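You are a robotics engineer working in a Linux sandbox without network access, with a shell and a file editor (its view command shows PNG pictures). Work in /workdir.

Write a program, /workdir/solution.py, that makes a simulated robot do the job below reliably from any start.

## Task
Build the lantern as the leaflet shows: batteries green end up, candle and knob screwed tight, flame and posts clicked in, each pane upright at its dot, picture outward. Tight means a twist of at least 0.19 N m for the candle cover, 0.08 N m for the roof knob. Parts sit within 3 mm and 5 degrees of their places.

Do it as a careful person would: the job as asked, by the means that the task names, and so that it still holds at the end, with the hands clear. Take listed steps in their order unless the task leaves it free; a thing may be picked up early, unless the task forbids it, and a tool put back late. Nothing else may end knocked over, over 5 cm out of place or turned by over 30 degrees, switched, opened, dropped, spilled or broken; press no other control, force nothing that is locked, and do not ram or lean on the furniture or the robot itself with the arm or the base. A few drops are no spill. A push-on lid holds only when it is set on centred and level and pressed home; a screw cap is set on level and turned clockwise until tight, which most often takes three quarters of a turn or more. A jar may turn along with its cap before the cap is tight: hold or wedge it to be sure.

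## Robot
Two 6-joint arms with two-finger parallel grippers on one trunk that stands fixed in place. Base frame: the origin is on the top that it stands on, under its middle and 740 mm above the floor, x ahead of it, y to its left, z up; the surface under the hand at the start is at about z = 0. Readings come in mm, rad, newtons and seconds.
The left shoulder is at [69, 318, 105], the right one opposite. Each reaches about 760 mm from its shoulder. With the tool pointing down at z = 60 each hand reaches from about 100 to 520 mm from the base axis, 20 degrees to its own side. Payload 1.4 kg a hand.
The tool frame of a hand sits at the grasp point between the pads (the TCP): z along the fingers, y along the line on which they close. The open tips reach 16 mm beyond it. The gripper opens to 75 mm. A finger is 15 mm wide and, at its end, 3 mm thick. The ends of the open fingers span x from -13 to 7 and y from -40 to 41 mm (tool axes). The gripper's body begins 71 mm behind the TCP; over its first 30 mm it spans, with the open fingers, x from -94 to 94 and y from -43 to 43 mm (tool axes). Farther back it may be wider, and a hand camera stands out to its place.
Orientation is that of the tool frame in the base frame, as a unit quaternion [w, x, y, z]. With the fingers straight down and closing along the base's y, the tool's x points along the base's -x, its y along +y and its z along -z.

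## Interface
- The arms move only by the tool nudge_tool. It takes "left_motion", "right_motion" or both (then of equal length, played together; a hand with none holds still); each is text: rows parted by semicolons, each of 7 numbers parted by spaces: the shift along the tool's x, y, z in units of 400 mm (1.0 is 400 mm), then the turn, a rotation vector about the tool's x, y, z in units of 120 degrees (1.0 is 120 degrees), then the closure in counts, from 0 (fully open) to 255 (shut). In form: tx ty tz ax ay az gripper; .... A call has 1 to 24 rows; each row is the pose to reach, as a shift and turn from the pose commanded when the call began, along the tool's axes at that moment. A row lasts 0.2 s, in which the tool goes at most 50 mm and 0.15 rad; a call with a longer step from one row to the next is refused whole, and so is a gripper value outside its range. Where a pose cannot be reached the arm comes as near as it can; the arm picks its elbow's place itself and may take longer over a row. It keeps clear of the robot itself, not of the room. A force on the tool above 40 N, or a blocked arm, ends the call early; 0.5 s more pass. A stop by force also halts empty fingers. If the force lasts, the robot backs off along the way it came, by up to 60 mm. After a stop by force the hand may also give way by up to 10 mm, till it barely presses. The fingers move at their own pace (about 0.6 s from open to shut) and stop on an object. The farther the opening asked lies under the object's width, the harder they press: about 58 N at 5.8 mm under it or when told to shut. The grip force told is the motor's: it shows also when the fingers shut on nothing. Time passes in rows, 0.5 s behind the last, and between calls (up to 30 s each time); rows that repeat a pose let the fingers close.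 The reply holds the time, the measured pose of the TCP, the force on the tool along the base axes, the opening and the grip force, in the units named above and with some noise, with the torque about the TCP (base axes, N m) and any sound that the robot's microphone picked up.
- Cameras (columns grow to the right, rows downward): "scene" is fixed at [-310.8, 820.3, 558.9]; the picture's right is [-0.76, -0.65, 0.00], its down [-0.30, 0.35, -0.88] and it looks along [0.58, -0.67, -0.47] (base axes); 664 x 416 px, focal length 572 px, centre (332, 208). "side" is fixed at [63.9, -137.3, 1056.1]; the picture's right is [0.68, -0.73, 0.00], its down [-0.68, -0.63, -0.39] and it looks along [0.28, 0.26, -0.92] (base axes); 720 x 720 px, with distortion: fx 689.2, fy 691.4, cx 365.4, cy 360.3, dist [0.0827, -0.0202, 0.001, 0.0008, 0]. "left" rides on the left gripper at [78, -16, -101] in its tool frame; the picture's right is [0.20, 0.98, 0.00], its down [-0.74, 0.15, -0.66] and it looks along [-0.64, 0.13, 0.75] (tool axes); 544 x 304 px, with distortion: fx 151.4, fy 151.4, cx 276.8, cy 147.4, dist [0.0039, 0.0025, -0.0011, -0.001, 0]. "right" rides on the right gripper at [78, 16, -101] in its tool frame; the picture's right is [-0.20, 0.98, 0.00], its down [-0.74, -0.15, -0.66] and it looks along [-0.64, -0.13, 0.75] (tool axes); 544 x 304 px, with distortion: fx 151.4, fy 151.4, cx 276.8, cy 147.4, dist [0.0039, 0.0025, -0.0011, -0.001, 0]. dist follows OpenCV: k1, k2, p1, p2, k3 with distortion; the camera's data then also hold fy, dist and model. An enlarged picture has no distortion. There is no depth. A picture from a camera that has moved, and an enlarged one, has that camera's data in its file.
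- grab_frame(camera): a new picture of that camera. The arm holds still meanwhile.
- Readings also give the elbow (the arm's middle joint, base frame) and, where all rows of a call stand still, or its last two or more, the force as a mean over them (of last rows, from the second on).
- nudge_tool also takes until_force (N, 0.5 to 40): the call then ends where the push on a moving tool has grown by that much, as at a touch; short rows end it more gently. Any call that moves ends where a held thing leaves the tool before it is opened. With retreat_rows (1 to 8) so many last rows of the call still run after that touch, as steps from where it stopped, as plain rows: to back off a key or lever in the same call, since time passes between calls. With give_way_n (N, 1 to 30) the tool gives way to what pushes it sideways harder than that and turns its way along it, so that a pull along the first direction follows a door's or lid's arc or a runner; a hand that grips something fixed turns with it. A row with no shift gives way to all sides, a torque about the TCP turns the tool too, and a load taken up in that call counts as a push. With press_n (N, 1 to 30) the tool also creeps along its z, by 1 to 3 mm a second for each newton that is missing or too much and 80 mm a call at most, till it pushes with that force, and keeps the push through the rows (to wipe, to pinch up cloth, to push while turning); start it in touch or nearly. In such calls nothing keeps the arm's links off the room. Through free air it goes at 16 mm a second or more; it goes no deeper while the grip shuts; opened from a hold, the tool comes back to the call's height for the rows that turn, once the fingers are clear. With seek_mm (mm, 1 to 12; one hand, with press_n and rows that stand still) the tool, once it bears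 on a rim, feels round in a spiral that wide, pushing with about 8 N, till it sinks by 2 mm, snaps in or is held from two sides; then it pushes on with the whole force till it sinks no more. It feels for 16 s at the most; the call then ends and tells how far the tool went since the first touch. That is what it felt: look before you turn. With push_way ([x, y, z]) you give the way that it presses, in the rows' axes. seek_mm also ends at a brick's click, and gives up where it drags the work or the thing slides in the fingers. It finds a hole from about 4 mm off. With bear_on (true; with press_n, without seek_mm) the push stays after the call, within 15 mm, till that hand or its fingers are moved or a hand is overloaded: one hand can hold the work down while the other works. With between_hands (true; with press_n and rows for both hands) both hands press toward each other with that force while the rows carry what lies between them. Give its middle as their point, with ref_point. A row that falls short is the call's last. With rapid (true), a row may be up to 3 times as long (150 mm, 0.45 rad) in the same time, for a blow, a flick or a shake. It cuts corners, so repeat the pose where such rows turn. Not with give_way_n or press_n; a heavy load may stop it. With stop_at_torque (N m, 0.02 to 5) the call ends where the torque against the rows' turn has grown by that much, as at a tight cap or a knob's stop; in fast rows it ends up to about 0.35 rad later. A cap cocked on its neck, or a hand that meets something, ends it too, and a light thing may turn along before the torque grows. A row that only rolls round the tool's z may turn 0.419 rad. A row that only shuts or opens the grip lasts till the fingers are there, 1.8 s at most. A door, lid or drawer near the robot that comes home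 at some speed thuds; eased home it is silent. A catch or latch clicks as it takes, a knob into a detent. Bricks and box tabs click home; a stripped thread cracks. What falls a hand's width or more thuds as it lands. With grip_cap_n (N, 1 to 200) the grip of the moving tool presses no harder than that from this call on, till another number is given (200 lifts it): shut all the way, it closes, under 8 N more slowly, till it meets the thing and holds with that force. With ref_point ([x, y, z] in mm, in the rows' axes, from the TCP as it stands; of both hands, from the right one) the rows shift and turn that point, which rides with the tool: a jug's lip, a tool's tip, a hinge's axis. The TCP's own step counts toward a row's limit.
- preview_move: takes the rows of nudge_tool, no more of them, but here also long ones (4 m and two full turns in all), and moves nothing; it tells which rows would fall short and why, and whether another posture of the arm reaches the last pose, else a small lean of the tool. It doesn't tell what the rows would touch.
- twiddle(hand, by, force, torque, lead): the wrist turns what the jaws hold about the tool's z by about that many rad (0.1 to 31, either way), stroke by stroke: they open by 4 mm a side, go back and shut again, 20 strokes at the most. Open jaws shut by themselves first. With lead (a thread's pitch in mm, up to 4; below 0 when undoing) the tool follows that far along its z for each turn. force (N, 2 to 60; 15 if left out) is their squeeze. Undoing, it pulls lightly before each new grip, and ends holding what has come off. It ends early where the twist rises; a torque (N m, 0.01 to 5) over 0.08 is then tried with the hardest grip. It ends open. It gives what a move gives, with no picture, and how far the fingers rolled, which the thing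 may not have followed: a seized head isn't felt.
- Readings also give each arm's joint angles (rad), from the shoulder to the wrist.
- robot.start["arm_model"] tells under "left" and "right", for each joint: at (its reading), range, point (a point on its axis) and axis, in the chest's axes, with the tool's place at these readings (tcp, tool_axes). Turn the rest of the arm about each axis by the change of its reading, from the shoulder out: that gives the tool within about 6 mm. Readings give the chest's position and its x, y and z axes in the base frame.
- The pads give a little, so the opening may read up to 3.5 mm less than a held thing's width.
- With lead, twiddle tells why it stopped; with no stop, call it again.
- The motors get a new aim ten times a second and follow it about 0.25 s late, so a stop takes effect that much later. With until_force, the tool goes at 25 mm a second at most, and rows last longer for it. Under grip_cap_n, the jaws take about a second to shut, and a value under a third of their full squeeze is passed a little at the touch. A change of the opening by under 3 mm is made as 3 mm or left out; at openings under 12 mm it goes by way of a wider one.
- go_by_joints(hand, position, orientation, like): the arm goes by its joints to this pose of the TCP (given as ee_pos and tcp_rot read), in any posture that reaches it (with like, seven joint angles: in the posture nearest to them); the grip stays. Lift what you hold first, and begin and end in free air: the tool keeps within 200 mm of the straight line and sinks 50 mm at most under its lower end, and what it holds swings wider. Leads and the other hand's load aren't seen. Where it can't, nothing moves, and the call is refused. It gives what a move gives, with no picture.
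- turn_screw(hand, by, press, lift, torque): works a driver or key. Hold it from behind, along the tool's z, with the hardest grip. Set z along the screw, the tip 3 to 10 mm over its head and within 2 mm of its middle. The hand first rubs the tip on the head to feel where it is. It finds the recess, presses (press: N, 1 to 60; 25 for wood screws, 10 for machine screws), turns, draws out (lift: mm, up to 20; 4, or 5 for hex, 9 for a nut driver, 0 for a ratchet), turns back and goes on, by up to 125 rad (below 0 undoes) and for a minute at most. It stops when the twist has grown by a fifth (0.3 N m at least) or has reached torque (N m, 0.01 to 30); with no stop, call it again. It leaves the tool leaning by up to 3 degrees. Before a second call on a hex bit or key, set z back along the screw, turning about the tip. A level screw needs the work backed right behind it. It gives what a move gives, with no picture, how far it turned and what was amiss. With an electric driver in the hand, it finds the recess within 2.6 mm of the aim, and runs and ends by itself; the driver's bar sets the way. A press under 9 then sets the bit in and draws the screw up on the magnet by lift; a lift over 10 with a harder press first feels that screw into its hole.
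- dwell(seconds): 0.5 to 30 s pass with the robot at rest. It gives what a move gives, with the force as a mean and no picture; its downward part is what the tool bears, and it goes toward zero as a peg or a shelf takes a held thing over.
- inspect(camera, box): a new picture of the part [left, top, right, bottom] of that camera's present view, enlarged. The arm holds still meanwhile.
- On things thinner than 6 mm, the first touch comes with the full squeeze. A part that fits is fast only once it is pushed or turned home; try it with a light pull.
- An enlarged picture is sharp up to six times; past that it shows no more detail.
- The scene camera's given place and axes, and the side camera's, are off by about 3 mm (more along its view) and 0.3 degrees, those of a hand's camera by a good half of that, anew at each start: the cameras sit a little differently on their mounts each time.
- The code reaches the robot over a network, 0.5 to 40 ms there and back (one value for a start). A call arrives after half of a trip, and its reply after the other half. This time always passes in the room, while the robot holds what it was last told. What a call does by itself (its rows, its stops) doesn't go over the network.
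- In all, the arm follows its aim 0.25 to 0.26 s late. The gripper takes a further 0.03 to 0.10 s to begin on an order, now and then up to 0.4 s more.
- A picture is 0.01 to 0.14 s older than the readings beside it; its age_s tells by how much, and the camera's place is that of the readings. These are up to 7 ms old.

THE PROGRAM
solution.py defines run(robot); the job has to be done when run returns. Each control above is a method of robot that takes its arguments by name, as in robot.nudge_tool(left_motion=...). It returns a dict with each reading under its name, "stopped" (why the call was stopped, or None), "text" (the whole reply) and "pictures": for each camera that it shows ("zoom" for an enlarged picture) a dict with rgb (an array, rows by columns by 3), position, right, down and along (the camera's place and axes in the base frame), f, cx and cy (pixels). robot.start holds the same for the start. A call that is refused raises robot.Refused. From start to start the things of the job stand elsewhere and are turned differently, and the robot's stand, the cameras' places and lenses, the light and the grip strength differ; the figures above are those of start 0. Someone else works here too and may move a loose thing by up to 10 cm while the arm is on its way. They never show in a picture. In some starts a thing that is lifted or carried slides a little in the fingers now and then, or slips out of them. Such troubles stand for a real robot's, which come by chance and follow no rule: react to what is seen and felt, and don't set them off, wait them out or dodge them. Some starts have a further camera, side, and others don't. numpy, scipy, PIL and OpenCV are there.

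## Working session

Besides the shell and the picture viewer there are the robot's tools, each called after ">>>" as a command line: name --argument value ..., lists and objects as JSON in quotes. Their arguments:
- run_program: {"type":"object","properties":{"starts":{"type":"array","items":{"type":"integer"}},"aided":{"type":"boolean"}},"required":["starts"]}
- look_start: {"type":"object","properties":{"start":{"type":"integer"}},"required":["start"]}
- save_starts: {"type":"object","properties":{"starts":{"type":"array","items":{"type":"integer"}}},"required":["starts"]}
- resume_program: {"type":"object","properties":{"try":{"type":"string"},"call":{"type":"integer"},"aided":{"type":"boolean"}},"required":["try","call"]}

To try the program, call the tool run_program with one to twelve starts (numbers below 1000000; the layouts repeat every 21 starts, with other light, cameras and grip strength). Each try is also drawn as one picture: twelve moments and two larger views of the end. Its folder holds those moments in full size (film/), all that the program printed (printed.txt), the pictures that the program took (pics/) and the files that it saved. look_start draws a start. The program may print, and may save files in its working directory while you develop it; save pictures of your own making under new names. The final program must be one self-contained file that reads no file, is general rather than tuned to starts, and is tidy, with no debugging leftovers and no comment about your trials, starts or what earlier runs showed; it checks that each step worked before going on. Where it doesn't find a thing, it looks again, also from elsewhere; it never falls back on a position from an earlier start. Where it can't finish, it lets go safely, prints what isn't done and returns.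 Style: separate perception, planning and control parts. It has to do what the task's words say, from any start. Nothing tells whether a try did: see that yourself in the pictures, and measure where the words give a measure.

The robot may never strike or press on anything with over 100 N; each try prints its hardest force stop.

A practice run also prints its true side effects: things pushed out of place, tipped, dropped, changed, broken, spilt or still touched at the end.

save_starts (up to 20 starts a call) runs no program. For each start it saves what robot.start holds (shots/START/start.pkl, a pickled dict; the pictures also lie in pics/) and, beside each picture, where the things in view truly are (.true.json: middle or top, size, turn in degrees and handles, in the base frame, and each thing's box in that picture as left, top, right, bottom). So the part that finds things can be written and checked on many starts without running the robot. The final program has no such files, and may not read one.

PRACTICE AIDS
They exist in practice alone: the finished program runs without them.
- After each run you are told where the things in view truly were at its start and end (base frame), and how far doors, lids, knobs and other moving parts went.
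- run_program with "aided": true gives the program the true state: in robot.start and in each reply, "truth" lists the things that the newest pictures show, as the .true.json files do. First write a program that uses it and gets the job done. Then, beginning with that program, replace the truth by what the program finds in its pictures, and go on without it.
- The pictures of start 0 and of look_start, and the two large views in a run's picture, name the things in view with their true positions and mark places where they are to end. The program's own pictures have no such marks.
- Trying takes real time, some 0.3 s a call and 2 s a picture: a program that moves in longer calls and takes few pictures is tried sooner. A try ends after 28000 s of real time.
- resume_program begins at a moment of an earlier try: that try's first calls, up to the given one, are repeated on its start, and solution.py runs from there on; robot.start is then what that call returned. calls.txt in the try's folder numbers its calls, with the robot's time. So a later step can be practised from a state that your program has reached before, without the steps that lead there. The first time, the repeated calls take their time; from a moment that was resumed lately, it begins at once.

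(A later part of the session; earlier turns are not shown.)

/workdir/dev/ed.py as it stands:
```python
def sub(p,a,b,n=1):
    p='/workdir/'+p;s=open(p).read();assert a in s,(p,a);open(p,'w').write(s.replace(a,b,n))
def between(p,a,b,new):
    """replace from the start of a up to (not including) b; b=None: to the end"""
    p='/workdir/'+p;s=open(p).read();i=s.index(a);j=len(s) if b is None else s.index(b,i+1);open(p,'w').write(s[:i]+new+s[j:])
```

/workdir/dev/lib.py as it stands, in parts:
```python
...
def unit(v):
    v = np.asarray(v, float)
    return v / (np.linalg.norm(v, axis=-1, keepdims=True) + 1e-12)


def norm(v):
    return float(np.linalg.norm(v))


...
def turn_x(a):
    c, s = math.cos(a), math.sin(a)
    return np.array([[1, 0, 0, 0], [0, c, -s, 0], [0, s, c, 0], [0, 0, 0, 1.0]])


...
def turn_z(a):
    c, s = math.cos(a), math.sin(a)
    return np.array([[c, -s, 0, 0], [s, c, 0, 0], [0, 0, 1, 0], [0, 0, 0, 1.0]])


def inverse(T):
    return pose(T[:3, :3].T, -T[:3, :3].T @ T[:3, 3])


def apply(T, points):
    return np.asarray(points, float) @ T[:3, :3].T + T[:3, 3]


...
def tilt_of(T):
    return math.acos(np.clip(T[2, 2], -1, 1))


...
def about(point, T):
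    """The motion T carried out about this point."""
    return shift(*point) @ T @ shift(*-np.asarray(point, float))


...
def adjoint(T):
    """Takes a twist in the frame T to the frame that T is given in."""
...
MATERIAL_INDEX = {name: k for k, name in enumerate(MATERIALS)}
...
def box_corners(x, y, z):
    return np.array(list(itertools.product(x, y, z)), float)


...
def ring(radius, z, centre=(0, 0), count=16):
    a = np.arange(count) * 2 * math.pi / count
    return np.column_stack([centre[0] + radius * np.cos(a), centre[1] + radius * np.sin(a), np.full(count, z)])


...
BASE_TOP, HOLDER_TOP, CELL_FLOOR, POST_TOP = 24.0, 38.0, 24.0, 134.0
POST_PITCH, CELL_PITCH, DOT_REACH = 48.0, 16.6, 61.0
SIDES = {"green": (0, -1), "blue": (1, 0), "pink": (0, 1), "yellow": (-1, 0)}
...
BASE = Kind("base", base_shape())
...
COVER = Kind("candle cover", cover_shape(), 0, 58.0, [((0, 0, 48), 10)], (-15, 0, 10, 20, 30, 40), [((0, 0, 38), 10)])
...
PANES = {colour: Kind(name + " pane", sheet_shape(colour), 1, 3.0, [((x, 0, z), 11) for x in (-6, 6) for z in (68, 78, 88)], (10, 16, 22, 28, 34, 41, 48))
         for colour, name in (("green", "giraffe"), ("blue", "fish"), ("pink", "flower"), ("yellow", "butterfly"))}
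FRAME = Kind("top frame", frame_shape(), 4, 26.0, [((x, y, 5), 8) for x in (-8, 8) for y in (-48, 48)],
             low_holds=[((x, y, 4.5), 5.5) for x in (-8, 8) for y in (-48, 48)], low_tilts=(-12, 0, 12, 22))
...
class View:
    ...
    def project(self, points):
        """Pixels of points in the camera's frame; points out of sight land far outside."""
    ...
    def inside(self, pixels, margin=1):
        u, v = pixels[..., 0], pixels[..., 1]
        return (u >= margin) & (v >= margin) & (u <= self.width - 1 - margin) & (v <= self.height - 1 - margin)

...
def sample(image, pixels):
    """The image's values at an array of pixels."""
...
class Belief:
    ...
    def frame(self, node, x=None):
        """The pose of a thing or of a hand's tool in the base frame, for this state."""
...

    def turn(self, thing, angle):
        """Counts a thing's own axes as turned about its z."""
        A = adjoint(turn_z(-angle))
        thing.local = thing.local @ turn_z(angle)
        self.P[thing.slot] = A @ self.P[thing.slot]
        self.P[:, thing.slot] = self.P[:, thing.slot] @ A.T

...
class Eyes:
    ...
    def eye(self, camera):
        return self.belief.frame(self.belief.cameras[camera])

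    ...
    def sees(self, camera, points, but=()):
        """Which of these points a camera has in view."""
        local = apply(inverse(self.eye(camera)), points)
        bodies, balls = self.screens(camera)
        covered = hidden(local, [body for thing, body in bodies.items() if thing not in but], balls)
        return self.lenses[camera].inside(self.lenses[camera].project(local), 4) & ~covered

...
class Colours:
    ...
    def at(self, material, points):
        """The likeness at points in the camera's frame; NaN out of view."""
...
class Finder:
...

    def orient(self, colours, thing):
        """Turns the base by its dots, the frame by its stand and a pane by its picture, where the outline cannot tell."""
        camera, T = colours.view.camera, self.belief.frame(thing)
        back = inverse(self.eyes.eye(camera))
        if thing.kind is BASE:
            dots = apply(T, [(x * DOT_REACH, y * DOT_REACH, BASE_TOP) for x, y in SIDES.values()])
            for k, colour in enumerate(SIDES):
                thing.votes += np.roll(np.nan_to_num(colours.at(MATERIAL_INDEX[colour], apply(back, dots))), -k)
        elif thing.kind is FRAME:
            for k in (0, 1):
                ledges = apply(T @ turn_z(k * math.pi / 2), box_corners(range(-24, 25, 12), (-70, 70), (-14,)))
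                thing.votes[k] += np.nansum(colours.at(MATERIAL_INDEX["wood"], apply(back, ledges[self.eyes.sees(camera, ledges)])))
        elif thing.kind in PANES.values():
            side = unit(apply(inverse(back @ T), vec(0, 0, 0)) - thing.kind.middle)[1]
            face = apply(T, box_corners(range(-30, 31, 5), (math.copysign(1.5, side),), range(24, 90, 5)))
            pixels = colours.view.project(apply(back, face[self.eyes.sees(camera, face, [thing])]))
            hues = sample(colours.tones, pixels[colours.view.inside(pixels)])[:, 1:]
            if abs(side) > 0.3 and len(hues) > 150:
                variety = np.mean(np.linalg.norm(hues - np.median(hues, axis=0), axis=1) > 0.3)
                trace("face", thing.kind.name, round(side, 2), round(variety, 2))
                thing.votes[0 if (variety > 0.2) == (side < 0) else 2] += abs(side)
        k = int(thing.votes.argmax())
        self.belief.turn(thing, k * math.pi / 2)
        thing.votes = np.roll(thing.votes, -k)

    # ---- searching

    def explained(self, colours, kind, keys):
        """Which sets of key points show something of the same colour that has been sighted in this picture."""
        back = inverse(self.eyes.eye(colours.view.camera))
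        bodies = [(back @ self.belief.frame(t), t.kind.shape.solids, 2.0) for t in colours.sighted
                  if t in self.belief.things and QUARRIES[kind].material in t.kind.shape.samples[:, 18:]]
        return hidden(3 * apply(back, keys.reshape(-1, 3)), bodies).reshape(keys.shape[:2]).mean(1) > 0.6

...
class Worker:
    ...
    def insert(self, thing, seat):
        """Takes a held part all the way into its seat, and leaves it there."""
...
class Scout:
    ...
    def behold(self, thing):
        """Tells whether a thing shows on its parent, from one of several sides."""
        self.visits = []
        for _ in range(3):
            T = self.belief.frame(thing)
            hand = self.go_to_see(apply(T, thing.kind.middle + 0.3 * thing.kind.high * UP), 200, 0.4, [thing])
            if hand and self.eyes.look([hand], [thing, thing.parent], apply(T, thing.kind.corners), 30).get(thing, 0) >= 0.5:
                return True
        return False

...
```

>>> run_program --starts '[162,166,164,160,151]'

```text
start 162: the program ran to its end; ended at 361 s after 458 calls; force stops 0; side effects: none; picture: runs/040_start162/film.png
truly, at the start (base frame, mm): lantern base middle [292.0, -66.0, 19.0], turned -82.0 degrees; battery middle [186.0, -44.0, 25.0], turned 56.0 degrees; battery middle [128.0, -321.0, 25.0], turned 118.0 degrees; battery middle [406.0, -243.0, 25.0], turned -41.0 degrees; giraffe pane middle [188.0, 114.0, 60.0], turned -88.0 degrees; fish pane middle [267.0, 237.0, 60.0], turned -88.0 degrees; flower pane middle [187.0, 234.0, 60.0], turned -88.0 degrees; butterfly pane middle [272.0, 117.0, 60.0], turned -88.0 degrees; top frame middle [495.0, -358.0, 22.0], turned -96.0 degrees; lantern roof middle [471.0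, -85.0, 35.0], turned -5.0 degrees; candle cover middle [464.0, -242.0, 31.0], turned -94.0 degrees; flame tip middle [376.0, -285.0, 6.0], turned 170.0 degrees; lantern post middle [471.0, 195.0, 71.0], turned -103.0 degrees; lantern post middle [460.0, 144.0, 71.0], turned -103.0 degrees; lantern post middle [449.0, 94.0, 71.0], turned -103.0 degrees; lantern post middle [437.0, 43.0, 71.0], turned -103.0 degrees
truly, at the end (base frame, mm): lantern base middle [292.0, -64.0, 19.0], turned -83.0 degrees; battery middle [186.0, -44.0, 25.0], turned 56.0 degrees; battery middle [406.0, -243.0, 25.0], turned -41.0 degrees; giraffe pane middle [188.0, 114.0, 60.0], turned -88.0 degrees; fish pane middle [267.0, 237.0, 60.0], turned -88.0 degrees; flower pane middle [187.0, 234.0, 60.0], turned -88.0 degrees; butterfly pane middle [272.0, 117.0, 60.0], turned -88.0 degrees; top frame middle [292.0, -64.0, 138.0], turned -83.0 degrees; lantern roof middle [293.0, -64.0, 170.0], turned 7.0 degrees; candle cover middle [464.0, -242.0, 31.0], turned -94.0 degrees; flame tip middle [376.0, -285.0, 6.0], turned 170.0 degrees; lantern post middle [250.0, -117.0, 77.0], turned -174.0 degrees; lantern post middle [345.0, -106.0, 77.0], turned -174.0 degrees; lantern post middle [334.0, -10.0, 77.0], turned -173.0 degrees; lantern post middle [238.0, -22.0, 77.0], turned -172.0 degrees; roof knob middle [205.0, -186.0, 12.0], turned -110.0 degrees
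The lantern is built.

start 166: the program ran to its end; ended at 633 s after 717 calls; force stops 0; side effects: none; picture: runs/040_start166/film.png
truly, at the start (base frame, mm): lantern base middle [198.0, 24.0, 19.0], turned -100.0 degrees; battery middle [523.0, -340.0, 25.0], turned 94.0 degrees; battery middle [182.0, 167.0, 25.0], turned -68.0 degrees; battery middle [363.0, 19.0, 25.0], turned 108.0 degrees; giraffe pane middle [236.0, 223.0, 60.0], turned -90.0 degrees; fish pane middle [320.0, 343.0, 60.0], turned -90.0 degrees; flower pane middle [240.0, 343.0, 60.0], turned -90.0 degrees; butterfly pane middle [320.0, 223.0, 60.0], turned -90.0 degrees; top frame middle [450.0, -241.0, 22.0], turned -88.0 degrees; lantern roof middle [467.0, -63.0, 35.0], turned -84.0 degrees; candle cover middle [349.0, -120.0, 31.0], turned -90.0 degrees; flame tip middle [270.0, -221.0, 22.0], turned 101.0 degrees; lantern post middle [441.0, 366.0, 71.0], turned -72.0 degrees; lantern post middle [457.0, 316.0, 71.0], turned -72.0 degrees; lantern post middle [473.0, 267.0, 71.0], turned -72.0 degrees; lantern post middle [489.0, 217.0, 71.0], turned -72.0 degrees
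truly, at the end (base frame, mm): lantern base middle [193.0, 25.0, 19.0], turned -109.0 degrees; battery middle [523.0, -340.0, 25.0], turned 94.0 degrees; battery middle [182.0, 167.0, 25.0], turned -68.0 degrees; battery middle [363.0, 19.0, 25.0], turned 108.0 degrees; giraffe pane middle [236.0, 223.0, 60.0], turned -90.0 degrees; fish pane middle [320.0, 343.0, 60.0], turned -90.0 degrees; flower pane middle [240.0, 343.0, 60.0], turned -90.0 degrees; butterfly pane middle [320.0, 223.0, 60.0], turned -90.0 degrees; top frame middle [193.0, 25.0, 138.0], turned -19.0 degrees; lantern roof middle [193.0, 25.0, 170.0], turned -20.0 degrees; candle cover middle [349.0, -120.0, 31.0], turned -90.0 degrees; flame tip middle [263.0, -220.0, 20.0], turned 92.0 degrees; lantern post middle [132.0, -5.0, 77.0], turned 161.0 degrees; lantern post middle [223.0, -36.0, 77.0], turned 161.0 degrees; lantern post middle [254.0, 55.0, 77.0], turned -109.0 degrees; lantern post middle [163.0, 86.0, 77.0], turned 162.0 degrees
The lantern is built.

start 164: the program ran to its end; ended at 699 s after 1122 calls; force stops 0; side effects: none; picture: runs/040_start164/film.png
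truly, at the start (base frame, mm): lantern base middle [307.0, -181.0, 19.0], turned 178.0 degrees; battery middle [466.0, -164.0, 25.0], turned -97.0 degrees; battery middle [470.0, -94.0, 25.0], turned 32.0 degrees; battery middle [287.0, -67.0, 25.0], turned -88.0 degrees; giraffe pane middle [242.0, 15.0, 60.0], turned -66.0 degrees; fish pane middle [270.0, 159.0, 60.0], turned -66.0 degrees; flower pane middle [197.0, 127.0, 60.0], turned -66.0 degrees; butterfly pane middle [319.0, 50.0, 60.0], turned -66.0 degrees; top frame middle [474.0, -472.0, 22.0], turned -110.0 degrees; lantern roof middle [473.0, -270.0, 35.0], turned -80.0 degrees; candle cover middle [187.0, -542.0, 31.0], turned 32.0 degrees; flame tip middle [253.0, -580.0, 6.0], turned -130.0 degrees; lantern post middle [466.0, 217.0, 71.0], turned -111.0 degrees; lantern post middle [448.0, 168.0, 71.0], turned -111.0 degrees; lantern post middle [430.0, 119.0, 71.0], turned -111.0 degrees; lantern post middle [411.0, 71.0, 71.0], turned -111.0 degrees
truly, at the end (base frame, mm): lantern base middle [307.0, -181.0, 19.0], turned 178.0 degrees; battery middle [307.0, -180.0, 49.0], turned -83.0 degrees; battery middle [290.0, -180.0, 49.0], turned 16.0 degrees; battery middle [324.0, -182.0, 49.0], turned -89.0 degrees; giraffe pane middle [242.0, 15.0, 60.0], turned -66.0 degrees; fish pane middle [270.0, 159.0, 60.0], turned -66.0 degrees; flower pane middle [197.0, 127.0, 60.0], turned -66.0 degrees; butterfly pane middle [319.0, 50.0, 60.0], turned -66.0 degrees; top frame middle [474.0, -472.0, 22.0], turned -110.0 degrees; lantern roof middle [473.0, -270.0, 35.0], turned -80.0 degrees; candle cover middle [191.0, -546.0, 31.0], turned 172.0 degrees; flame tip middle [38.0, -457.0,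 6.0], turned -111.0 degrees; lantern post middle [466.0, 217.0, 71.0], turned -111.0 degrees; lantern post middle [448.0, 168.0, 71.0], turned -111.0 degrees; lantern post middle [430.0, 119.0, 71.0], turned -111.0 degrees; lantern post middle [411.0, 71.0, 71.0], turned -111.0 degrees
Not done: candle cover and the steps after it (the candle cover does not go in).

start 160: the program ran to its end; ended at 372 s after 532 calls; force stops 0; side effects: none; picture: runs/040_start160/film.png
truly, at the start (base frame, mm): lantern base middle [236.0, 214.0, 19.0], turned -90.0 degrees; battery middle [47.0, -68.0, 25.0], turned 154.0 degrees; battery middle [82.0, -73.0, 25.0], turned 91.0 degrees; battery middle [305.0, 115.0, 25.0], turned 82.0 degrees; giraffe pane middle [256.0, 389.0, 60.0], turned -64.0 degrees; fish pane middle [278.0, 534.0, 60.0], turned -64.0 degrees; flower pane middle [207.0, 498.0, 60.0], turned -64.0 degrees; butterfly pane middle [331.0, 426.0, 60.0], turned -64.0 degrees; top frame middle [371.0, -89.0, 22.0], turned -83.0 degrees; lantern roof middle [411.0, 125.0, 35.0], turned -82.0 degrees; candle cover middle [104.0, 73.0, 31.0], turned -58.0 degrees; flame tip middle [409.0, 7.0, 6.0], turned 21.0 degrees; lantern post middle [427.0, 481.0, 71.0], turned -85.0 degrees; lantern post middle [431.0, 429.0, 71.0], turned -85.0 degrees; lantern post middle [436.0, 377.0, 71.0], turned -85.0 degrees; lantern post middle [440.0, 325.0, 71.0], turned -85.0 degrees
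truly, at the end (base frame, mm): lantern base middle [237.0, 210.0, 19.0], turned -46.0 degrees; battery middle [47.0, -68.0, 25.0], turned 154.0 degrees; battery middle [82.0, -73.0, 25.0], turned 91.0 degrees; battery middle [305.0, 115.0, 25.0], turned 82.0 degrees; giraffe pane middle [202.0, 177.0, 79.0], turned -46.0 degrees; fish pane middle [278.0, 534.0, 60.0], turned -64.0 degrees; flower pane middle [207.0, 499.0, 60.0], turned -64.0 degrees; butterfly pane middle [332.0, 426.0, 60.0], turned -64.0 degrees; top frame middle [371.0, -89.0, 22.0], turned -83.0 degrees; lantern roof middle [411.0, 125.0, 35.0], turned -82.0 degrees; candle cover middle [104.0, 73.0, 31.0], turned -58.0 degrees; flame tip middle [409.0, 7.0, 6.0], turned 21.0 degrees; lantern post middle [169.0, 212.0, 77.0], turned -46.0 degrees; lantern post middle [239.0, 278.0, 77.0], turned -46.0 degrees; lantern post middle [305.0, 209.0, 77.0], turned -47.0 degrees; lantern post middle [235.0, 143.0, 77.0], turned -46.0 degrees
Not done: giraffe pane and the steps after it (the giraffe pane has fallen and cannot be taken up).

start 151: the program ran to its end; ended at 431 s after 497 calls; force stops 0; side effects: none; picture: runs/040_start151/film.png
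truly, at the start (base frame, mm): lantern base middle [307.0, -70.0, 19.0], turned -90.0 degrees; battery middle [352.0, -221.0, 25.0], turned 39.0 degrees; battery middle [316.0, -212.0, 25.0], turned -38.0 degrees; battery middle [149.0, -434.0, 25.0], turned 99.0 degrees; giraffe pane middle [272.0, 84.0, 60.0], turned -80.0 degrees; fish pane middle [333.0, 217.0, 60.0], turned -80.0 degrees; flower pane middle [255.0, 203.0, 60.0], turned -80.0 degrees; butterfly pane middle [355.0, 99.0, 60.0], turned -80.0 degrees; top frame middle [463.0, -382.0, 22.0], turned -62.0 degrees; lantern roof middle [470.0, -151.0, 35.0], turned 6.0 degrees; candle cover middle [139.0, -196.0, 31.0], turned -138.0 degrees; flame tip middle [319.0, -470.0, 6.0], turned -134.0 degrees; lantern post middle [526.0, 297.0, 71.0], turned -112.0 degrees; lantern post middle [507.0, 248.0, 71.0], turned -112.0 degrees; lantern post middle [487.0, 200.0, 71.0], turned -112.0 degrees; lantern post middle [468.0, 152.0, 71.0], turned -112.0 degrees
truly, at the end (base frame, mm): lantern base middle [294.0, -53.0, 19.0], turned -107.0 degrees; battery middle [294.0, -54.0, 49.0], turned 52.0 degrees; battery middle [299.0, -37.0, 49.0], turned 18.0 degrees; battery middle [289.0, -70.0, 49.0], turned -112.0 degrees; giraffe pane middle [272.0, 84.0, 59.0], turned -80.0 degrees; fish pane middle [333.0, 217.0, 59.0], turned -80.0 degrees; flower pane middle [255.0, 203.0, 59.0], turned -80.0 degrees; butterfly pane middle [355.0, 99.0, 59.0], turned -80.0 degrees; top frame middle [463.0, -382.0, 22.0], turned -62.0 degrees; lantern roof middle [484.0, -66.0, 35.0], turned 6.0 degrees; candle cover middle [294.0, -53.0, 55.0], turned 63.0 degrees; flame tip middle [294.0, -53.0, 96.0], turned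 -157.0 degrees; lantern post middle [526.0, 297.0, 71.0], turned -112.0 degrees; lantern post middle [507.0, 248.0, 71.0], turned -112.0 degrees; lantern post middle [487.0, 200.0, 71.0], turned -112.0 degrees; lantern post middle [468.0, 152.0, 71.0], turned -112.0 degrees
The lantern is built.
```

```bash
cd /workdir && for s in 164 160; do echo "##### $s"; dev/ls 040_start$s 3000 | sed 's/ aim \[[^]]*\]//g; s/ down [0-9] \[[^]]*\]//g; s/[a-z_]*:[0-9]* < //g' | cut -c1-420 | tail -9; done; echo; awk '/FORCED DROP/{f=1} f' runs/040_start160/log.txt | cut -c1-160 | head -40; echo;  awk '/FORCED DROP/{f=1} f' runs/040_start164/log.txt | grep "cover" | cut -c1-120 | head -24
```

```text
##### 164
 plan candle cover [('pick', 0.1)] ['right' '10'] miss [-0.7 -0.3 -0.] TROUBLE FORCED DROP ('cover', 'carry') TROUBLE candle cover Dropped('lost sight of the candle cover')complete:2947=== CP 242 t179 trouble
 plan candle cover [('shift_over', 3.1)] ['right' '55'] miss [-1.1 1.3 -2.8] plan candle cover [('pick', 0.1)] ['right' '10'] miss [-0.8 0.1 -0.3] jolted shake candle cover 0.42 0.93 76.35 107.33 TROUBLE candle cover Trouble('the candle cover does not go in')complete:2947=== CP 428 t290 trouble
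 TROUBLE candle cover Trouble('the candle cover does not go in')complete:2947=== CP 542 t350 trouble
 plan candle cover [('straighten', 0.0), ('set_down', 4.0), ('insert', 25.0)] TROUBLE candle cover Trouble('the candle cover does not go in')complete:2947=== CP 673 t426 trouble
 TROUBLE candle cover Trouble('the candle cover does not go in')complete:2947=== CP 778 t483 trouble
 plan candle cover [('straighten', 0.0), ('set_down', 4.0), ('insert', 25.0)] TROUBLE candle cover Trouble('the candle cover does not go in')complete:2947=== CP 894 t551 trouble
 TROUBLE candle cover Trouble('the candle cover does not go in')complete:2947=== CP 987 t602 trouble
 plan candle cover [('set_down', 4.0), ('straighten', 0.0), ('insert', 25.0)] jolted jolt candle cover 0.22 0.63 17.85 50.60 plan candle cover [('pick', 0.1)] ['right' '10'] miss [-0.3 -0.5 0.4] TROUBLE candle cover Trouble('the candle cover does not go in')=== END t699 c1122

##### 160
 plan giraffe pane [('slide', 3.1)] miss [0.5 -1. 1.2] slid [0.91 0.03] plan giraffe pane [('pick', 1.0)] ['left' '28'] miss [-0.5 0.9 0.1] TROUBLE FORCED DROP ('giraffe', 'seat') TROUBLE giraffe pane Dropped('lost sight of the giraffe pane')complete:2947=== CP 501 t346 trouble
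 TROUBLE giraffe pane Trouble('the giraffe pane has fallen and cannot be taken up')complete:2942=== CP 530 t368 trouble
 TROUBLE giraffe pane Lost('lost sight of the giraffe pane')complete:2947=== CP 530 t368 trouble
 TROUBLE giraffe pane Trouble('the giraffe pane has fallen and cannot be taken up')complete:2942=== CP 530 t368 trouble
 TROUBLE giraffe pane Lost('lost sight of the giraffe pane')complete:2947=== CP 530 t368 trouble
 TROUBLE giraffe pane Trouble('the giraffe pane has fallen and cannot be taken up')complete:2942=== CP 530 t368 trouble
 TROUBLE giraffe pane Lost('lost sight of the giraffe pane')complete:2947=== CP 530 t368 trouble
 TROUBLE giraffe pane Trouble('the giraffe pane has fallen and cannot be taken up')=== END t372 c532


     TROUBLE FORCED DROP ('giraffe', 'seat')
  c500 t345.6 nudge_tool left rows1  pos [202.8, 170.7, 238.9] F [-0.5, 0.1, 1.2] M [0.03, 0.03, 0.01] w 9.9 0.2  
  c501 t346.5 nudge_tool left rows1  pos [203.0, 170.7, 238.7] F [0.3, 0.8, -0.6] M [0.0, -0.01, -0.02] w 0.0 43.6  
     TROUBLE giraffe pane Dropped('lost sight of the giraffe pane')
feel_loads:2213 < play:2203 < play:69 < set_opening:2315 < drop:11 < aim:27 < enter:2555 < insert:2614 < advance:2998 < complete:2947
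=== CP 501 t346 real439 cpu40 trouble
  c502 t347.4 nudge_tool left rows1  pos [203.1, 170.6, 238.5] F [-0.3, 0.9, -1.3] M [0.05, 0.0, -0.02] w 13.9 0.0  
  c503 t350.2 nudge_tool right rows11  pos [249.8, -298.7, 316.0] F [0.9, -1.3, 0.8] M [0.02, -0.01, -0.01] w 75.0 0.0  
  c504 t352.0 nudge_tool left rows6  pos [266.3, 272.4, 219.5] F [1.4, -0.9, 3.8] M [-0.06, 0.04, -0.02] w 13.9 0.0  
     bearings  ['top frame', 'post rack', 'candle cover', 'roof'] [95.75 98.63 86.91 72.8 ] [108  35  56  73] 7.8
     sight top frame 0.96 108 [371.79 -84.87  17.91]
     sight post rack 0.99 35 [432.93 408.22  -0.3 ]
     sight candle cover 0.87 56 [104.79  76.34  -0.11]
     sight roof 0.73 73 [411.5  130.18   0.33]
     sight base 0.85 412 [236.9  214.18   0.07]
     sight bar 0.66 48 [213.32 -30.95   0.09]
     sight battery 0.86 60 [305.5  118.98  -0.17]
     sight battery 0.93 30 [ 82.33 -70.17  -0.22]
     sight flame 0.15 47 [438.64  20.33   6.1 ]
     sight knob 0.83 45 [152.82 -34.61   0.1 ]
     sight bar 0.34 54 [ 204.81 -380.07    0.01]
  c514 t353.4 nudge_tool right rows1  pos [249.7, -299.8, 316.1] F [0.1, 1.4, 0.8] M [-0.02, 0.02, -0.04] w 75.0 0.0  
  c515 t358.1 nudge_tool left rows21  pos [356.7, 174.1, 191.3] F [-2.4, 1.0, -2.1] M [0.01, 0.06, -0.03] w 13.9 0.0  
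     bearings  ['post rack', 'roof', 'pane rack', 'base'] [100.    65.81  89.69  74.96] [ 19  72  65 418] 12.0
     sight post rack 1.0 19 [432.77 407.93  -0.36]
     sight roof 0.66 72 [411.22 129.97   0.34]
     sight pane rack 0.9 65 [265.49 465.66   0.18]
     sight base 0.75 418 [236.88 214.09   0.05]
     sight battery 0.93 15 [305.3  119.1   -0.17]
  c525 t359.6 nudge_tool right rows1  pos [250.1, -300.0, 315.9] F [-0.1, -1.5, 1.5] M [0.0, 0.09, 0.02] w 75.0 0.0  
  c526 t360.4 nudge_tool left rows1  pos [357.9, 173.2, 190.8] F [-0.7, 0.6, -2.4] M [-0.01, -0.01, -0.05] w 13.9 0.1  
  c527 t361.2 nudge_tool right rows1  pos [250.0, -300.1, 315.8] F [-0.2, -0.7, 0.9] M [0.03, -0.02, -0.03] w 75.0 0.0  
  c528 t363.1 nudge_tool left rows7  pos [251.5, 201.1, 200.8] F [1.7, -1.7, 3.1] M [-0.02, -0.06, 0.04] w 13.9 0.2  
  c529 t364.0 nudge_tool right rows1  pos [250.0, -300.1, 315.8] F [0.2, -0.3, -0.1] M [-0.01, -0.02, 0.01] w 75.0 0.1  
  c530 t368.1 nudge_tool left rows18  pos [265.5, 272.9, 220.3] F [0.3, 0.3, 1.2] M [0.0, 0.03, 0.01] w 13.9 0.0  
     TROUBLE giraffe pane Trouble('the giraffe pane has fallen and cannot be taken up')
recover:2865 < mend:3038 < mend:13 < complete:2942
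=== CP 530 t368 real457 cpu42 trouble
     TROUBLE giraffe pane Lost('lost sight of the giraffe pane')
supply:2961 < options:2980 < advance:3010 < complete:2947

     TROUBLE FORCED DROP ('cover', 'carry')
     TROUBLE candle cover Dropped('lost sight of the candle cover')
     hunch candle cover 0.34 [ 393.57 -576.95   28.8 ]
     hunch candle cover 0.31 [ 424.37 -640.3    28.8 ]
     hunch candle cover 0.8 [ 418.63 -635.33   28.8 ]
     hunch candle cover 0.47 [ 444.51 -628.94   28.8 ]
     hunch candle cover 0.45 [ 418.44 -613.94   28.8 ]
     sight candle cover 0.93 68 [ 414.53 -635.84   28.81]
     bearings  ['top frame', 'roof', 'pane rack', 'base', 'post rack', 'candle cover'] [93.7  67.76 88.19 86.87 88.27 72
     sight candle cover 0.72 99 [ 414.47 -635.71   28.82]
     plan candle cover [('shift_over', 3.1)] ['right' '55']
  v0276_065 right f327 candle cover:0.76 n [96] chi 0.7
  v0278_066 right f311 candle cover:0.75 n [95] chi 0.9
  v0280_067 right f326 candle cover:0.63 n [91] chi 1.7
  v0282_068 right f335 candle cover:0.68 n [90] chi 1.2
  v0285_069 right f336 candle cover:0.70 n [88] chi 0.7
  v0287_070 right f340 candle cover:0.74 n [88] chi 17.5
  v0293_071 right f485 candle cover:0.77 n [52] chi 0.9
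     plan candle cover [('pick', 0.1)] ['right' '10']
  v0295_072 right f399 candle cover:0.88 n [96] chi 0.2
  v0297_073 right f382 candle cover:0.88 n [96] chi 0.1
  v0299_074 right f352 candle cover:0.86 n [96] chi 0.1
  v0301_075 right f335 candle cover:0.88 n [96] chi 0.0
  v0304_076 right f335 candle cover:0.74 n [80] chi 0.1
```

```bash
cd /tmp/w && cat mont.py; python mont.py 040_start164 276 280 287 293 295 301
```

```text
import sys,glob,cv2,numpy as np
run=sys.argv[1];fs=[]
for c in sys.argv[2:]:
    fs+=sorted(glob.glob(f'/workdir/runs/{run}/dbg/{int(c):04d}_*.jpg'))[:1]
ims=[]
for f in fs:
    im=cv2.imread(f);s=min(420/im.shape[1],330/im.shape[0]);im=cv2.resize(im,None,fx=s,fy=s,interpolation=cv2.INTER_AREA)
    c=np.zeros((330,420,3),np.uint8);c[:im.shape[0],:im.shape[1]]=im;cv2.putText(c,f[-12:-4],(5,15),0,.5,(0,255,255));ims.append(c)
while len(ims)%3: ims.append(np.zeros_like(ims[0]))
cv2.imwrite('/workdir/view/m.png',np.vstack([np.hstack(ims[i:i+3]) for i in range(0,len(ims),3)]))
```

View /workdir/view/m.png

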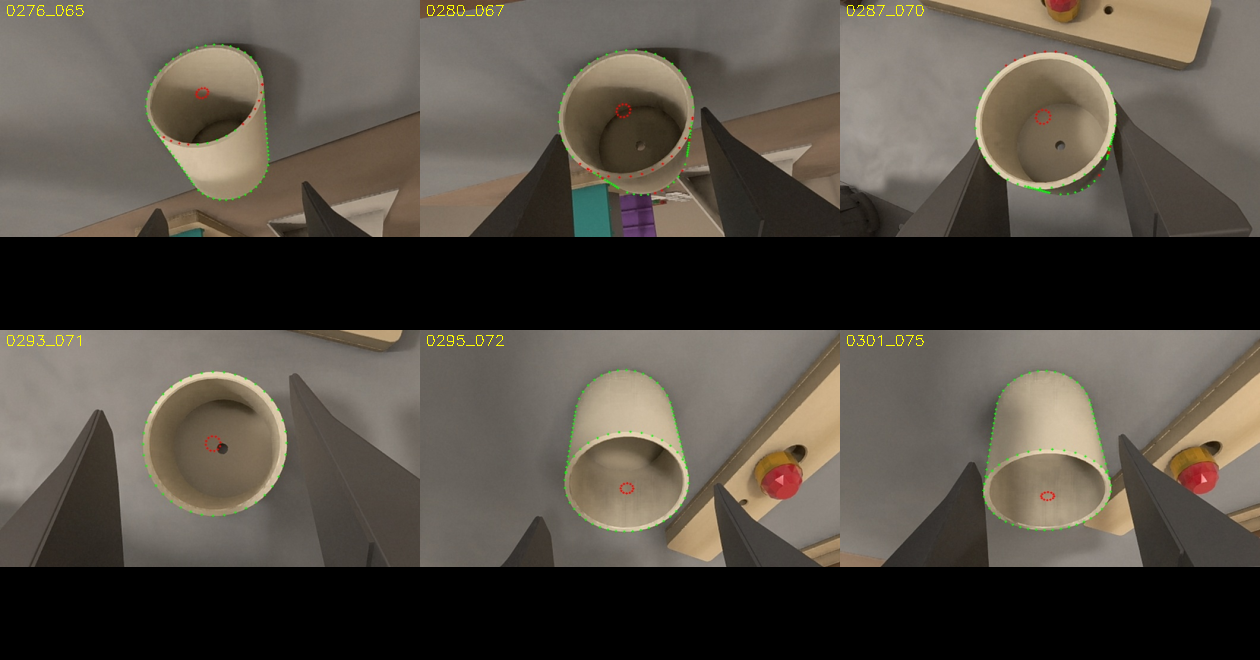

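```bash
cd /workdir && grep -n "\.turn(" src/*.py dev/*.py | grep -v lib.py | grep -v final_sol; python - <<'EOF'
import sys;sys.path.insert(0,'dev')
from ed import sub,between
between('src/h_find.py','    def orient(','    # ---- searching','''    def tones_at(self, colours, thing, points):
        """The tones at those of a thing's points that a picture shows."""
        camera, points = colours.view.camera, apply(self.belief.frame(thing), points)
        pixels = colours.view.project(apply(inverse(self.eyes.eye(camera)), points[self.eyes.sees(camera, points, [thing])]))
        return sample(colours.tones, pixels[colours.view.inside(pixels)])

    def orient(self, colours, thing):
        """Turns a thing where its outline cannot tell.

        The base goes by its dots, the frame by its stand, a pane by its picture and a fallen cover by its mouth.
        """
        camera, kind, T = colours.view.camera, thing.kind, self.belief.frame(thing)
        back = inverse(self.eyes.eye(camera))
        _, face, end = unit(inverse(back @ T)[:3, 3] - kind.middle)
        if kind is BASE:
            dots = apply(T, [(x * DOT_REACH, y * DOT_REACH, BASE_TOP) for x, y in SIDES.values()])
            for k, colour in enumerate(SIDES):
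                thing.votes += np.roll(np.nan_to_num(colours.at(MATERIAL_INDEX[colour], apply(back, dots))), -k)
        elif kind is FRAME:
            for k in (0, 1):
                ledges = apply(T @ turn_z(k * math.pi / 2), box_corners(range(-24, 25, 12), (-70, 70), (-14,)))
                thing.votes[k] += np.nansum(colours.at(MATERIAL_INDEX["wood"], apply(back, ledges[self.eyes.sees(camera, ledges)])))
        elif kind in PANES.values():
            hues = self.tones_at(colours, thing, box_corners(range(-30, 31, 5), (math.copysign(1.5, face),), range(24, 90, 5)))[:, 1:]
            if abs(face) > 0.3 and len(hues) > 150:
                variety = np.mean(np.linalg.norm(hues - np.median(hues, axis=0), axis=1) > 0.3)
                trace("face", kind.name, round(face, 2), round(variety, 2))
                thing.votes[0 if (variety > 0.2) == (face < 0) else 2] += abs(face)
        elif kind is COVER and tilt_of(T) > 0.7:
            shades = self.tones_at(colours, thing, np.vstack([ring(r, kind.high[2] * (end > 0)) for r in (8, 15, 22)]))[:, 0]
            if abs(end) > 0.3 and len(shades) > 30:
                trace("mouth", kind.name, round(end, 2), round(shades.std(), 2))
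                thing.votes[0 if (shades.std() > 0.08) == (end < 0) else 2] += abs(end)
        k = int(thing.votes.argmax())
        self.belief.turn(thing, about(kind.middle, turn_x(k * math.pi / 2)) if kind is COVER else turn_z(k * math.pi / 2))
        thing.votes = np.roll(thing.votes, -k)

''')
between('src/f_belief.py','    def turn(self, thing, angle):','        self.P[thing.slot] = A @','''    def turn(self, thing, T):
        """Counts a thing's own axes as turned by T."""
        A = adjoint(inverse(T))
        thing.local = thing.local @ T
''')
sub('src/l_scout.py',"apply(T, thing.kind.corners), 30)","apply(T, thing.kind.points), 30)")
EOF
dev/build.sh; python dev/final.py
cat > dev/drops.txt <<'EOF'
{164:['battery','cover',('cover','carry')],
 160:['post','giraffe','fish',('giraffe','seat'),('fish','low')],
 162:['battery','cover',('cover','carry')],
 166:['post','giraffe','fish',('giraffe','low'),('fish','seat')],
}
EOF
cp dev/drop.py solution.py; cd /tmp/w;  OMP_NUM_THREADS=1 python /workdir/dev/tf.py 105 1 2>&1 | cut -c1-220
```

```text
src/h_find.py:213:        self.belief.turn(thing, k * math.pi / 2)
unused global _ 191
unused global _ 192
3075 lines; longest 176 ; over 140: 8
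105 L 0 done@ 1 cpu20 worst1.6 off2; knob [ 318. -142.    1.]; leaflet [566.  54.   0.] 3.80 vs 2.68
1 L 1 done@ 1 cpu22 worst1.4 off5; knob [ 283. -266.    1.]; leaflet [560.  60.   0.] 3.44 vs 2.46
```

>>> run_program --starts '[164,160,162,166]'

```text
start 164: the program ran to its end; ended at 342 s after 456 calls; force stops 0; side effects: none; picture: runs/041_start164/film.png
truly, at the start (base frame, mm): lantern base middle [307.0, -181.0, 19.0], turned 178.0 degrees; battery middle [466.0, -164.0, 25.0], turned -97.0 degrees; battery middle [470.0, -94.0, 25.0], turned 32.0 degrees; battery middle [287.0, -67.0, 25.0], turned -88.0 degrees; giraffe pane middle [242.0, 15.0, 60.0], turned -66.0 degrees; fish pane middle [270.0, 159.0, 60.0], turned -66.0 degrees; flower pane middle [197.0, 127.0, 60.0], turned -66.0 degrees; butterfly pane middle [319.0, 50.0, 60.0], turned -66.0 degrees; top frame middle [474.0, -472.0, 22.0], turned -110.0 degrees; lantern roof middle [473.0, -270.0, 35.0], turned -80.0 degrees; candle cover middle [187.0, -542.0, 31.0], turned 32.0 degrees; flame tip middle [253.0, -580.0, 6.0], turned -130.0 degrees; lantern post middle [466.0, 217.0, 71.0], turned -111.0 degrees; lantern post middle [448.0, 168.0, 71.0], turned -111.0 degrees; lantern post middle [430.0, 119.0, 71.0], turned -111.0 degrees; lantern post middle [411.0, 71.0, 71.0], turned -111.0 degrees
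truly, at the end (base frame, mm): lantern base middle [304.0, -166.0, 19.0], turned 162.0 degrees; battery middle [304.0, -166.0, 49.0], turned -101.0 degrees; battery middle [288.0, -161.0, 49.0], turned 14.0 degrees; battery middle [320.0, -171.0, 49.0], turned -91.0 degrees; giraffe pane middle [242.0, 15.0, 60.0], turned -66.0 degrees; fish pane middle [270.0, 159.0, 60.0], turned -66.0 degrees; flower pane middle [197.0, 127.0, 60.0], turned -66.0 degrees; butterfly pane middle [319.0, 50.0, 60.0], turned -66.0 degrees; top frame middle [474.0, -472.0, 22.0], turned -110.0 degrees; lantern roof middle [473.0, -270.0, 35.0], turned -80.0 degrees; candle cover middle [304.0, -166.0, 55.0], turned -25.0 degrees; lantern post middle [466.0, 217.0, 71.0], turned -111.0 degrees; lantern post middle [448.0, 168.0, 71.0], turned -111.0 degrees; lantern post middle [430.0, 119.0, 71.0], turned -111.0 degrees; lantern post middle [411.0, 71.0, 71.0], turned -111.0 degrees; roof knob middle [282.0, -418.0, 30.0], turned -106.0 degrees
The lantern is built.

start 160: the program ran to its end; ended at 361 s after 521 calls; force stops 0; side effects: none; picture: runs/041_start160/film.png
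truly, at the start (base frame, mm): lantern base middle [236.0, 214.0, 19.0], turned -90.0 degrees; battery middle [47.0, -68.0, 25.0], turned 154.0 degrees; battery middle [82.0, -73.0, 25.0], turned 91.0 degrees; battery middle [305.0, 115.0, 25.0], turned 82.0 degrees; giraffe pane middle [256.0, 389.0, 60.0], turned -64.0 degrees; fish pane middle [278.0, 534.0, 60.0], turned -64.0 degrees; flower pane middle [207.0, 498.0, 60.0], turned -64.0 degrees; butterfly pane middle [331.0, 426.0, 60.0], turned -64.0 degrees; top frame middle [371.0, -89.0, 22.0], turned -83.0 degrees; lantern roof middle [411.0, 125.0, 35.0], turned -82.0 degrees; candle cover middle [104.0, 73.0, 31.0], turned -58.0 degrees; flame tip middle [409.0, 7.0, 6.0], turned 21.0 degrees; lantern post middle [427.0, 481.0, 71.0], turned -85.0 degrees; lantern post middle [431.0, 429.0, 71.0], turned -85.0 degrees; lantern post middle [436.0, 377.0, 71.0], turned -85.0 degrees; lantern post middle [440.0, 325.0, 71.0], turned -85.0 degrees
truly, at the end (base frame, mm): lantern base middle [237.0, 214.0, 19.0], turned -31.0 degrees; battery middle [47.0, -68.0, 25.0], turned 154.0 degrees; battery middle [82.0, -73.0, 25.0], turned 91.0 degrees; battery middle [305.0, 115.0, 25.0], turned 82.0 degrees; giraffe pane middle [213.0, 173.0, 79.0], turned -31.0 degrees; fish pane middle [278.0, 534.0, 60.0], turned -64.0 degrees; flower pane middle [207.0, 499.0, 60.0], turned -64.0 degrees; butterfly pane middle [332.0, 426.0, 60.0], turned -64.0 degrees; top frame middle [371.0, -89.0, 22.0], turned -83.0 degrees; lantern roof middle [411.0, 125.0, 35.0], turned -82.0 degrees; candle cover middle [104.0, 73.0, 31.0], turned -58.0 degrees; flame tip middle [409.0, 7.0, 6.0], turned 21.0 degrees;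 lantern post middle [172.0, 198.0, 77.0], turned -30.0 degrees; lantern post middle [221.0, 280.0, 77.0], turned -31.0 degrees; lantern post middle [303.0, 231.0, 77.0], turned -31.0 degrees; lantern post middle [254.0, 149.0, 77.0], turned -121.0 degrees
Not done: giraffe pane and the steps after it (lost sight of the giraffe pane).

start 162: the program ran to its end; ended at 196 s after 301 calls; force stops 0; side effects: none; picture: runs/041_start162/film.png
truly, at the start (base frame, mm): lantern base middle [292.0, -66.0, 19.0], turned -82.0 degrees; battery middle [186.0, -44.0, 25.0], turned 56.0 degrees; battery middle [128.0, -321.0, 25.0], turned 118.0 degrees; battery middle [406.0, -243.0, 25.0], turned -41.0 degrees; giraffe pane middle [188.0, 114.0, 60.0], turned -88.0 degrees; fish pane middle [267.0, 237.0, 60.0], turned -88.0 degrees; flower pane middle [187.0, 234.0, 60.0], turned -88.0 degrees; butterfly pane middle [272.0, 117.0, 60.0], turned -88.0 degrees; top frame middle [495.0, -358.0, 22.0], turned -96.0 degrees; lantern roof middle [471.0, -85.0, 35.0], turned -5.0 degrees; candle cover middle [464.0, -242.0, 31.0], turned -94.0 degrees; flame tip middle [376.0, -285.0, 6.0], turned 170.0 degrees; lantern post middle [471.0, 195.0, 71.0], turned -103.0 degrees; lantern post middle [460.0, 144.0, 71.0], turned -103.0 degrees; lantern post middle [449.0, 94.0, 71.0], turned -103.0 degrees; lantern post middle [437.0, 43.0, 71.0], turned -103.0 degrees
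truly, at the end (base frame, mm): lantern base middle [290.0, -70.0, 19.0], turned -82.0 degrees; battery middle [290.0, -70.0, 49.0], turned 35.0 degrees; battery middle [292.0, -86.0, 49.0], turned 84.0 degrees; battery middle [287.0, -54.0, 49.0], turned 57.0 degrees; giraffe pane middle [188.0, 114.0, 60.0], turned -88.0 degrees; fish pane middle [267.0, 237.0, 60.0], turned -88.0 degrees; flower pane middle [187.0, 234.0, 60.0], turned -88.0 degrees; butterfly pane middle [272.0, 117.0, 60.0], turned -88.0 degrees; top frame middle [494.0, -360.0, 22.0], turned -98.0 degrees; lantern roof middle [471.0, -82.0, 35.0], turned -3.0 degrees; candle cover middle [545.0, -261.0, 29.0], turned 124.0 degrees; flame tip middle [376.0, -285.0, 6.0], turned 170.0 degrees; lantern post middle [471.0, 195.0, 71.0], turned -103.0 degrees; lantern post middle [460.0, 144.0, 71.0], turned -103.0 degrees; lantern post middle [449.0, 94.0, 71.0], turned -103.0 degrees; lantern post middle [437.0, 43.0, 71.0], turned -103.0 degrees
Not done: candle cover and the steps after it (no way to bring the candle cover to its seat).

start 166: the program ran to its end; ended at 379 s after 515 calls; force stops 0; side effects: none; picture: runs/041_start166/film.png
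truly, at the start (base frame, mm): lantern base middle [198.0, 24.0, 19.0], turned -100.0 degrees; battery middle [523.0, -340.0, 25.0], turned 94.0 degrees; battery middle [182.0, 167.0, 25.0], turned -68.0 degrees; battery middle [363.0, 19.0, 25.0], turned 108.0 degrees; giraffe pane middle [236.0, 223.0, 60.0], turned -90.0 degrees; fish pane middle [320.0, 343.0, 60.0], turned -90.0 degrees; flower pane middle [240.0, 343.0, 60.0], turned -90.0 degrees; butterfly pane middle [320.0, 223.0, 60.0], turned -90.0 degrees; top frame middle [450.0, -241.0, 22.0], turned -88.0 degrees; lantern roof middle [467.0, -63.0, 35.0], turned -84.0 degrees; candle cover middle [349.0, -120.0, 31.0], turned -90.0 degrees; flame tip middle [270.0, -221.0, 22.0], turned 101.0 degrees; lantern post middle [441.0, 366.0, 71.0], turned -72.0 degrees; lantern post middle [457.0, 316.0, 71.0], turned -72.0 degrees; lantern post middle [473.0, 267.0, 71.0], turned -72.0 degrees; lantern post middle [489.0, 217.0, 71.0], turned -72.0 degrees
truly, at the end (base frame, mm): lantern base middle [197.0, 25.0, 19.0], turned -99.0 degrees; battery middle [523.0, -340.0, 25.0], turned 94.0 degrees; battery middle [182.0, 167.0, 25.0], turned -68.0 degrees; battery middle [363.0, 19.0, 25.0], turned 108.0 degrees; giraffe pane middle [150.0, 33.0, 79.0], turned -99.0 degrees; fish pane middle [320.0, 343.0, 59.0], turned -90.0 degrees; flower pane middle [240.0, 343.0, 59.0], turned -90.0 degrees; butterfly pane middle [321.0, 223.0, 59.0], turned -90.0 degrees; top frame middle [450.0, -241.0, 22.0], turned -88.0 degrees; lantern roof middle [467.0, -63.0, 35.0], turned -84.0 degrees; candle cover middle [349.0, -120.0, 31.0], turned -90.0 degrees; flame tip middle [270.0, -221.0, 22.0], turned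 101.0 degrees; lantern post middle [142.0, -15.0, 77.0], turned 170.0 degrees; lantern post middle [237.0, -31.0, 77.0], turned 170.0 degrees; lantern post middle [253.0, 64.0, 77.0], turned -100.0 degrees; lantern post middle [158.0, 80.0, 77.0], turned 171.0 degrees
Not done: giraffe pane and the steps after it (lost sight of the giraffe pane).
```

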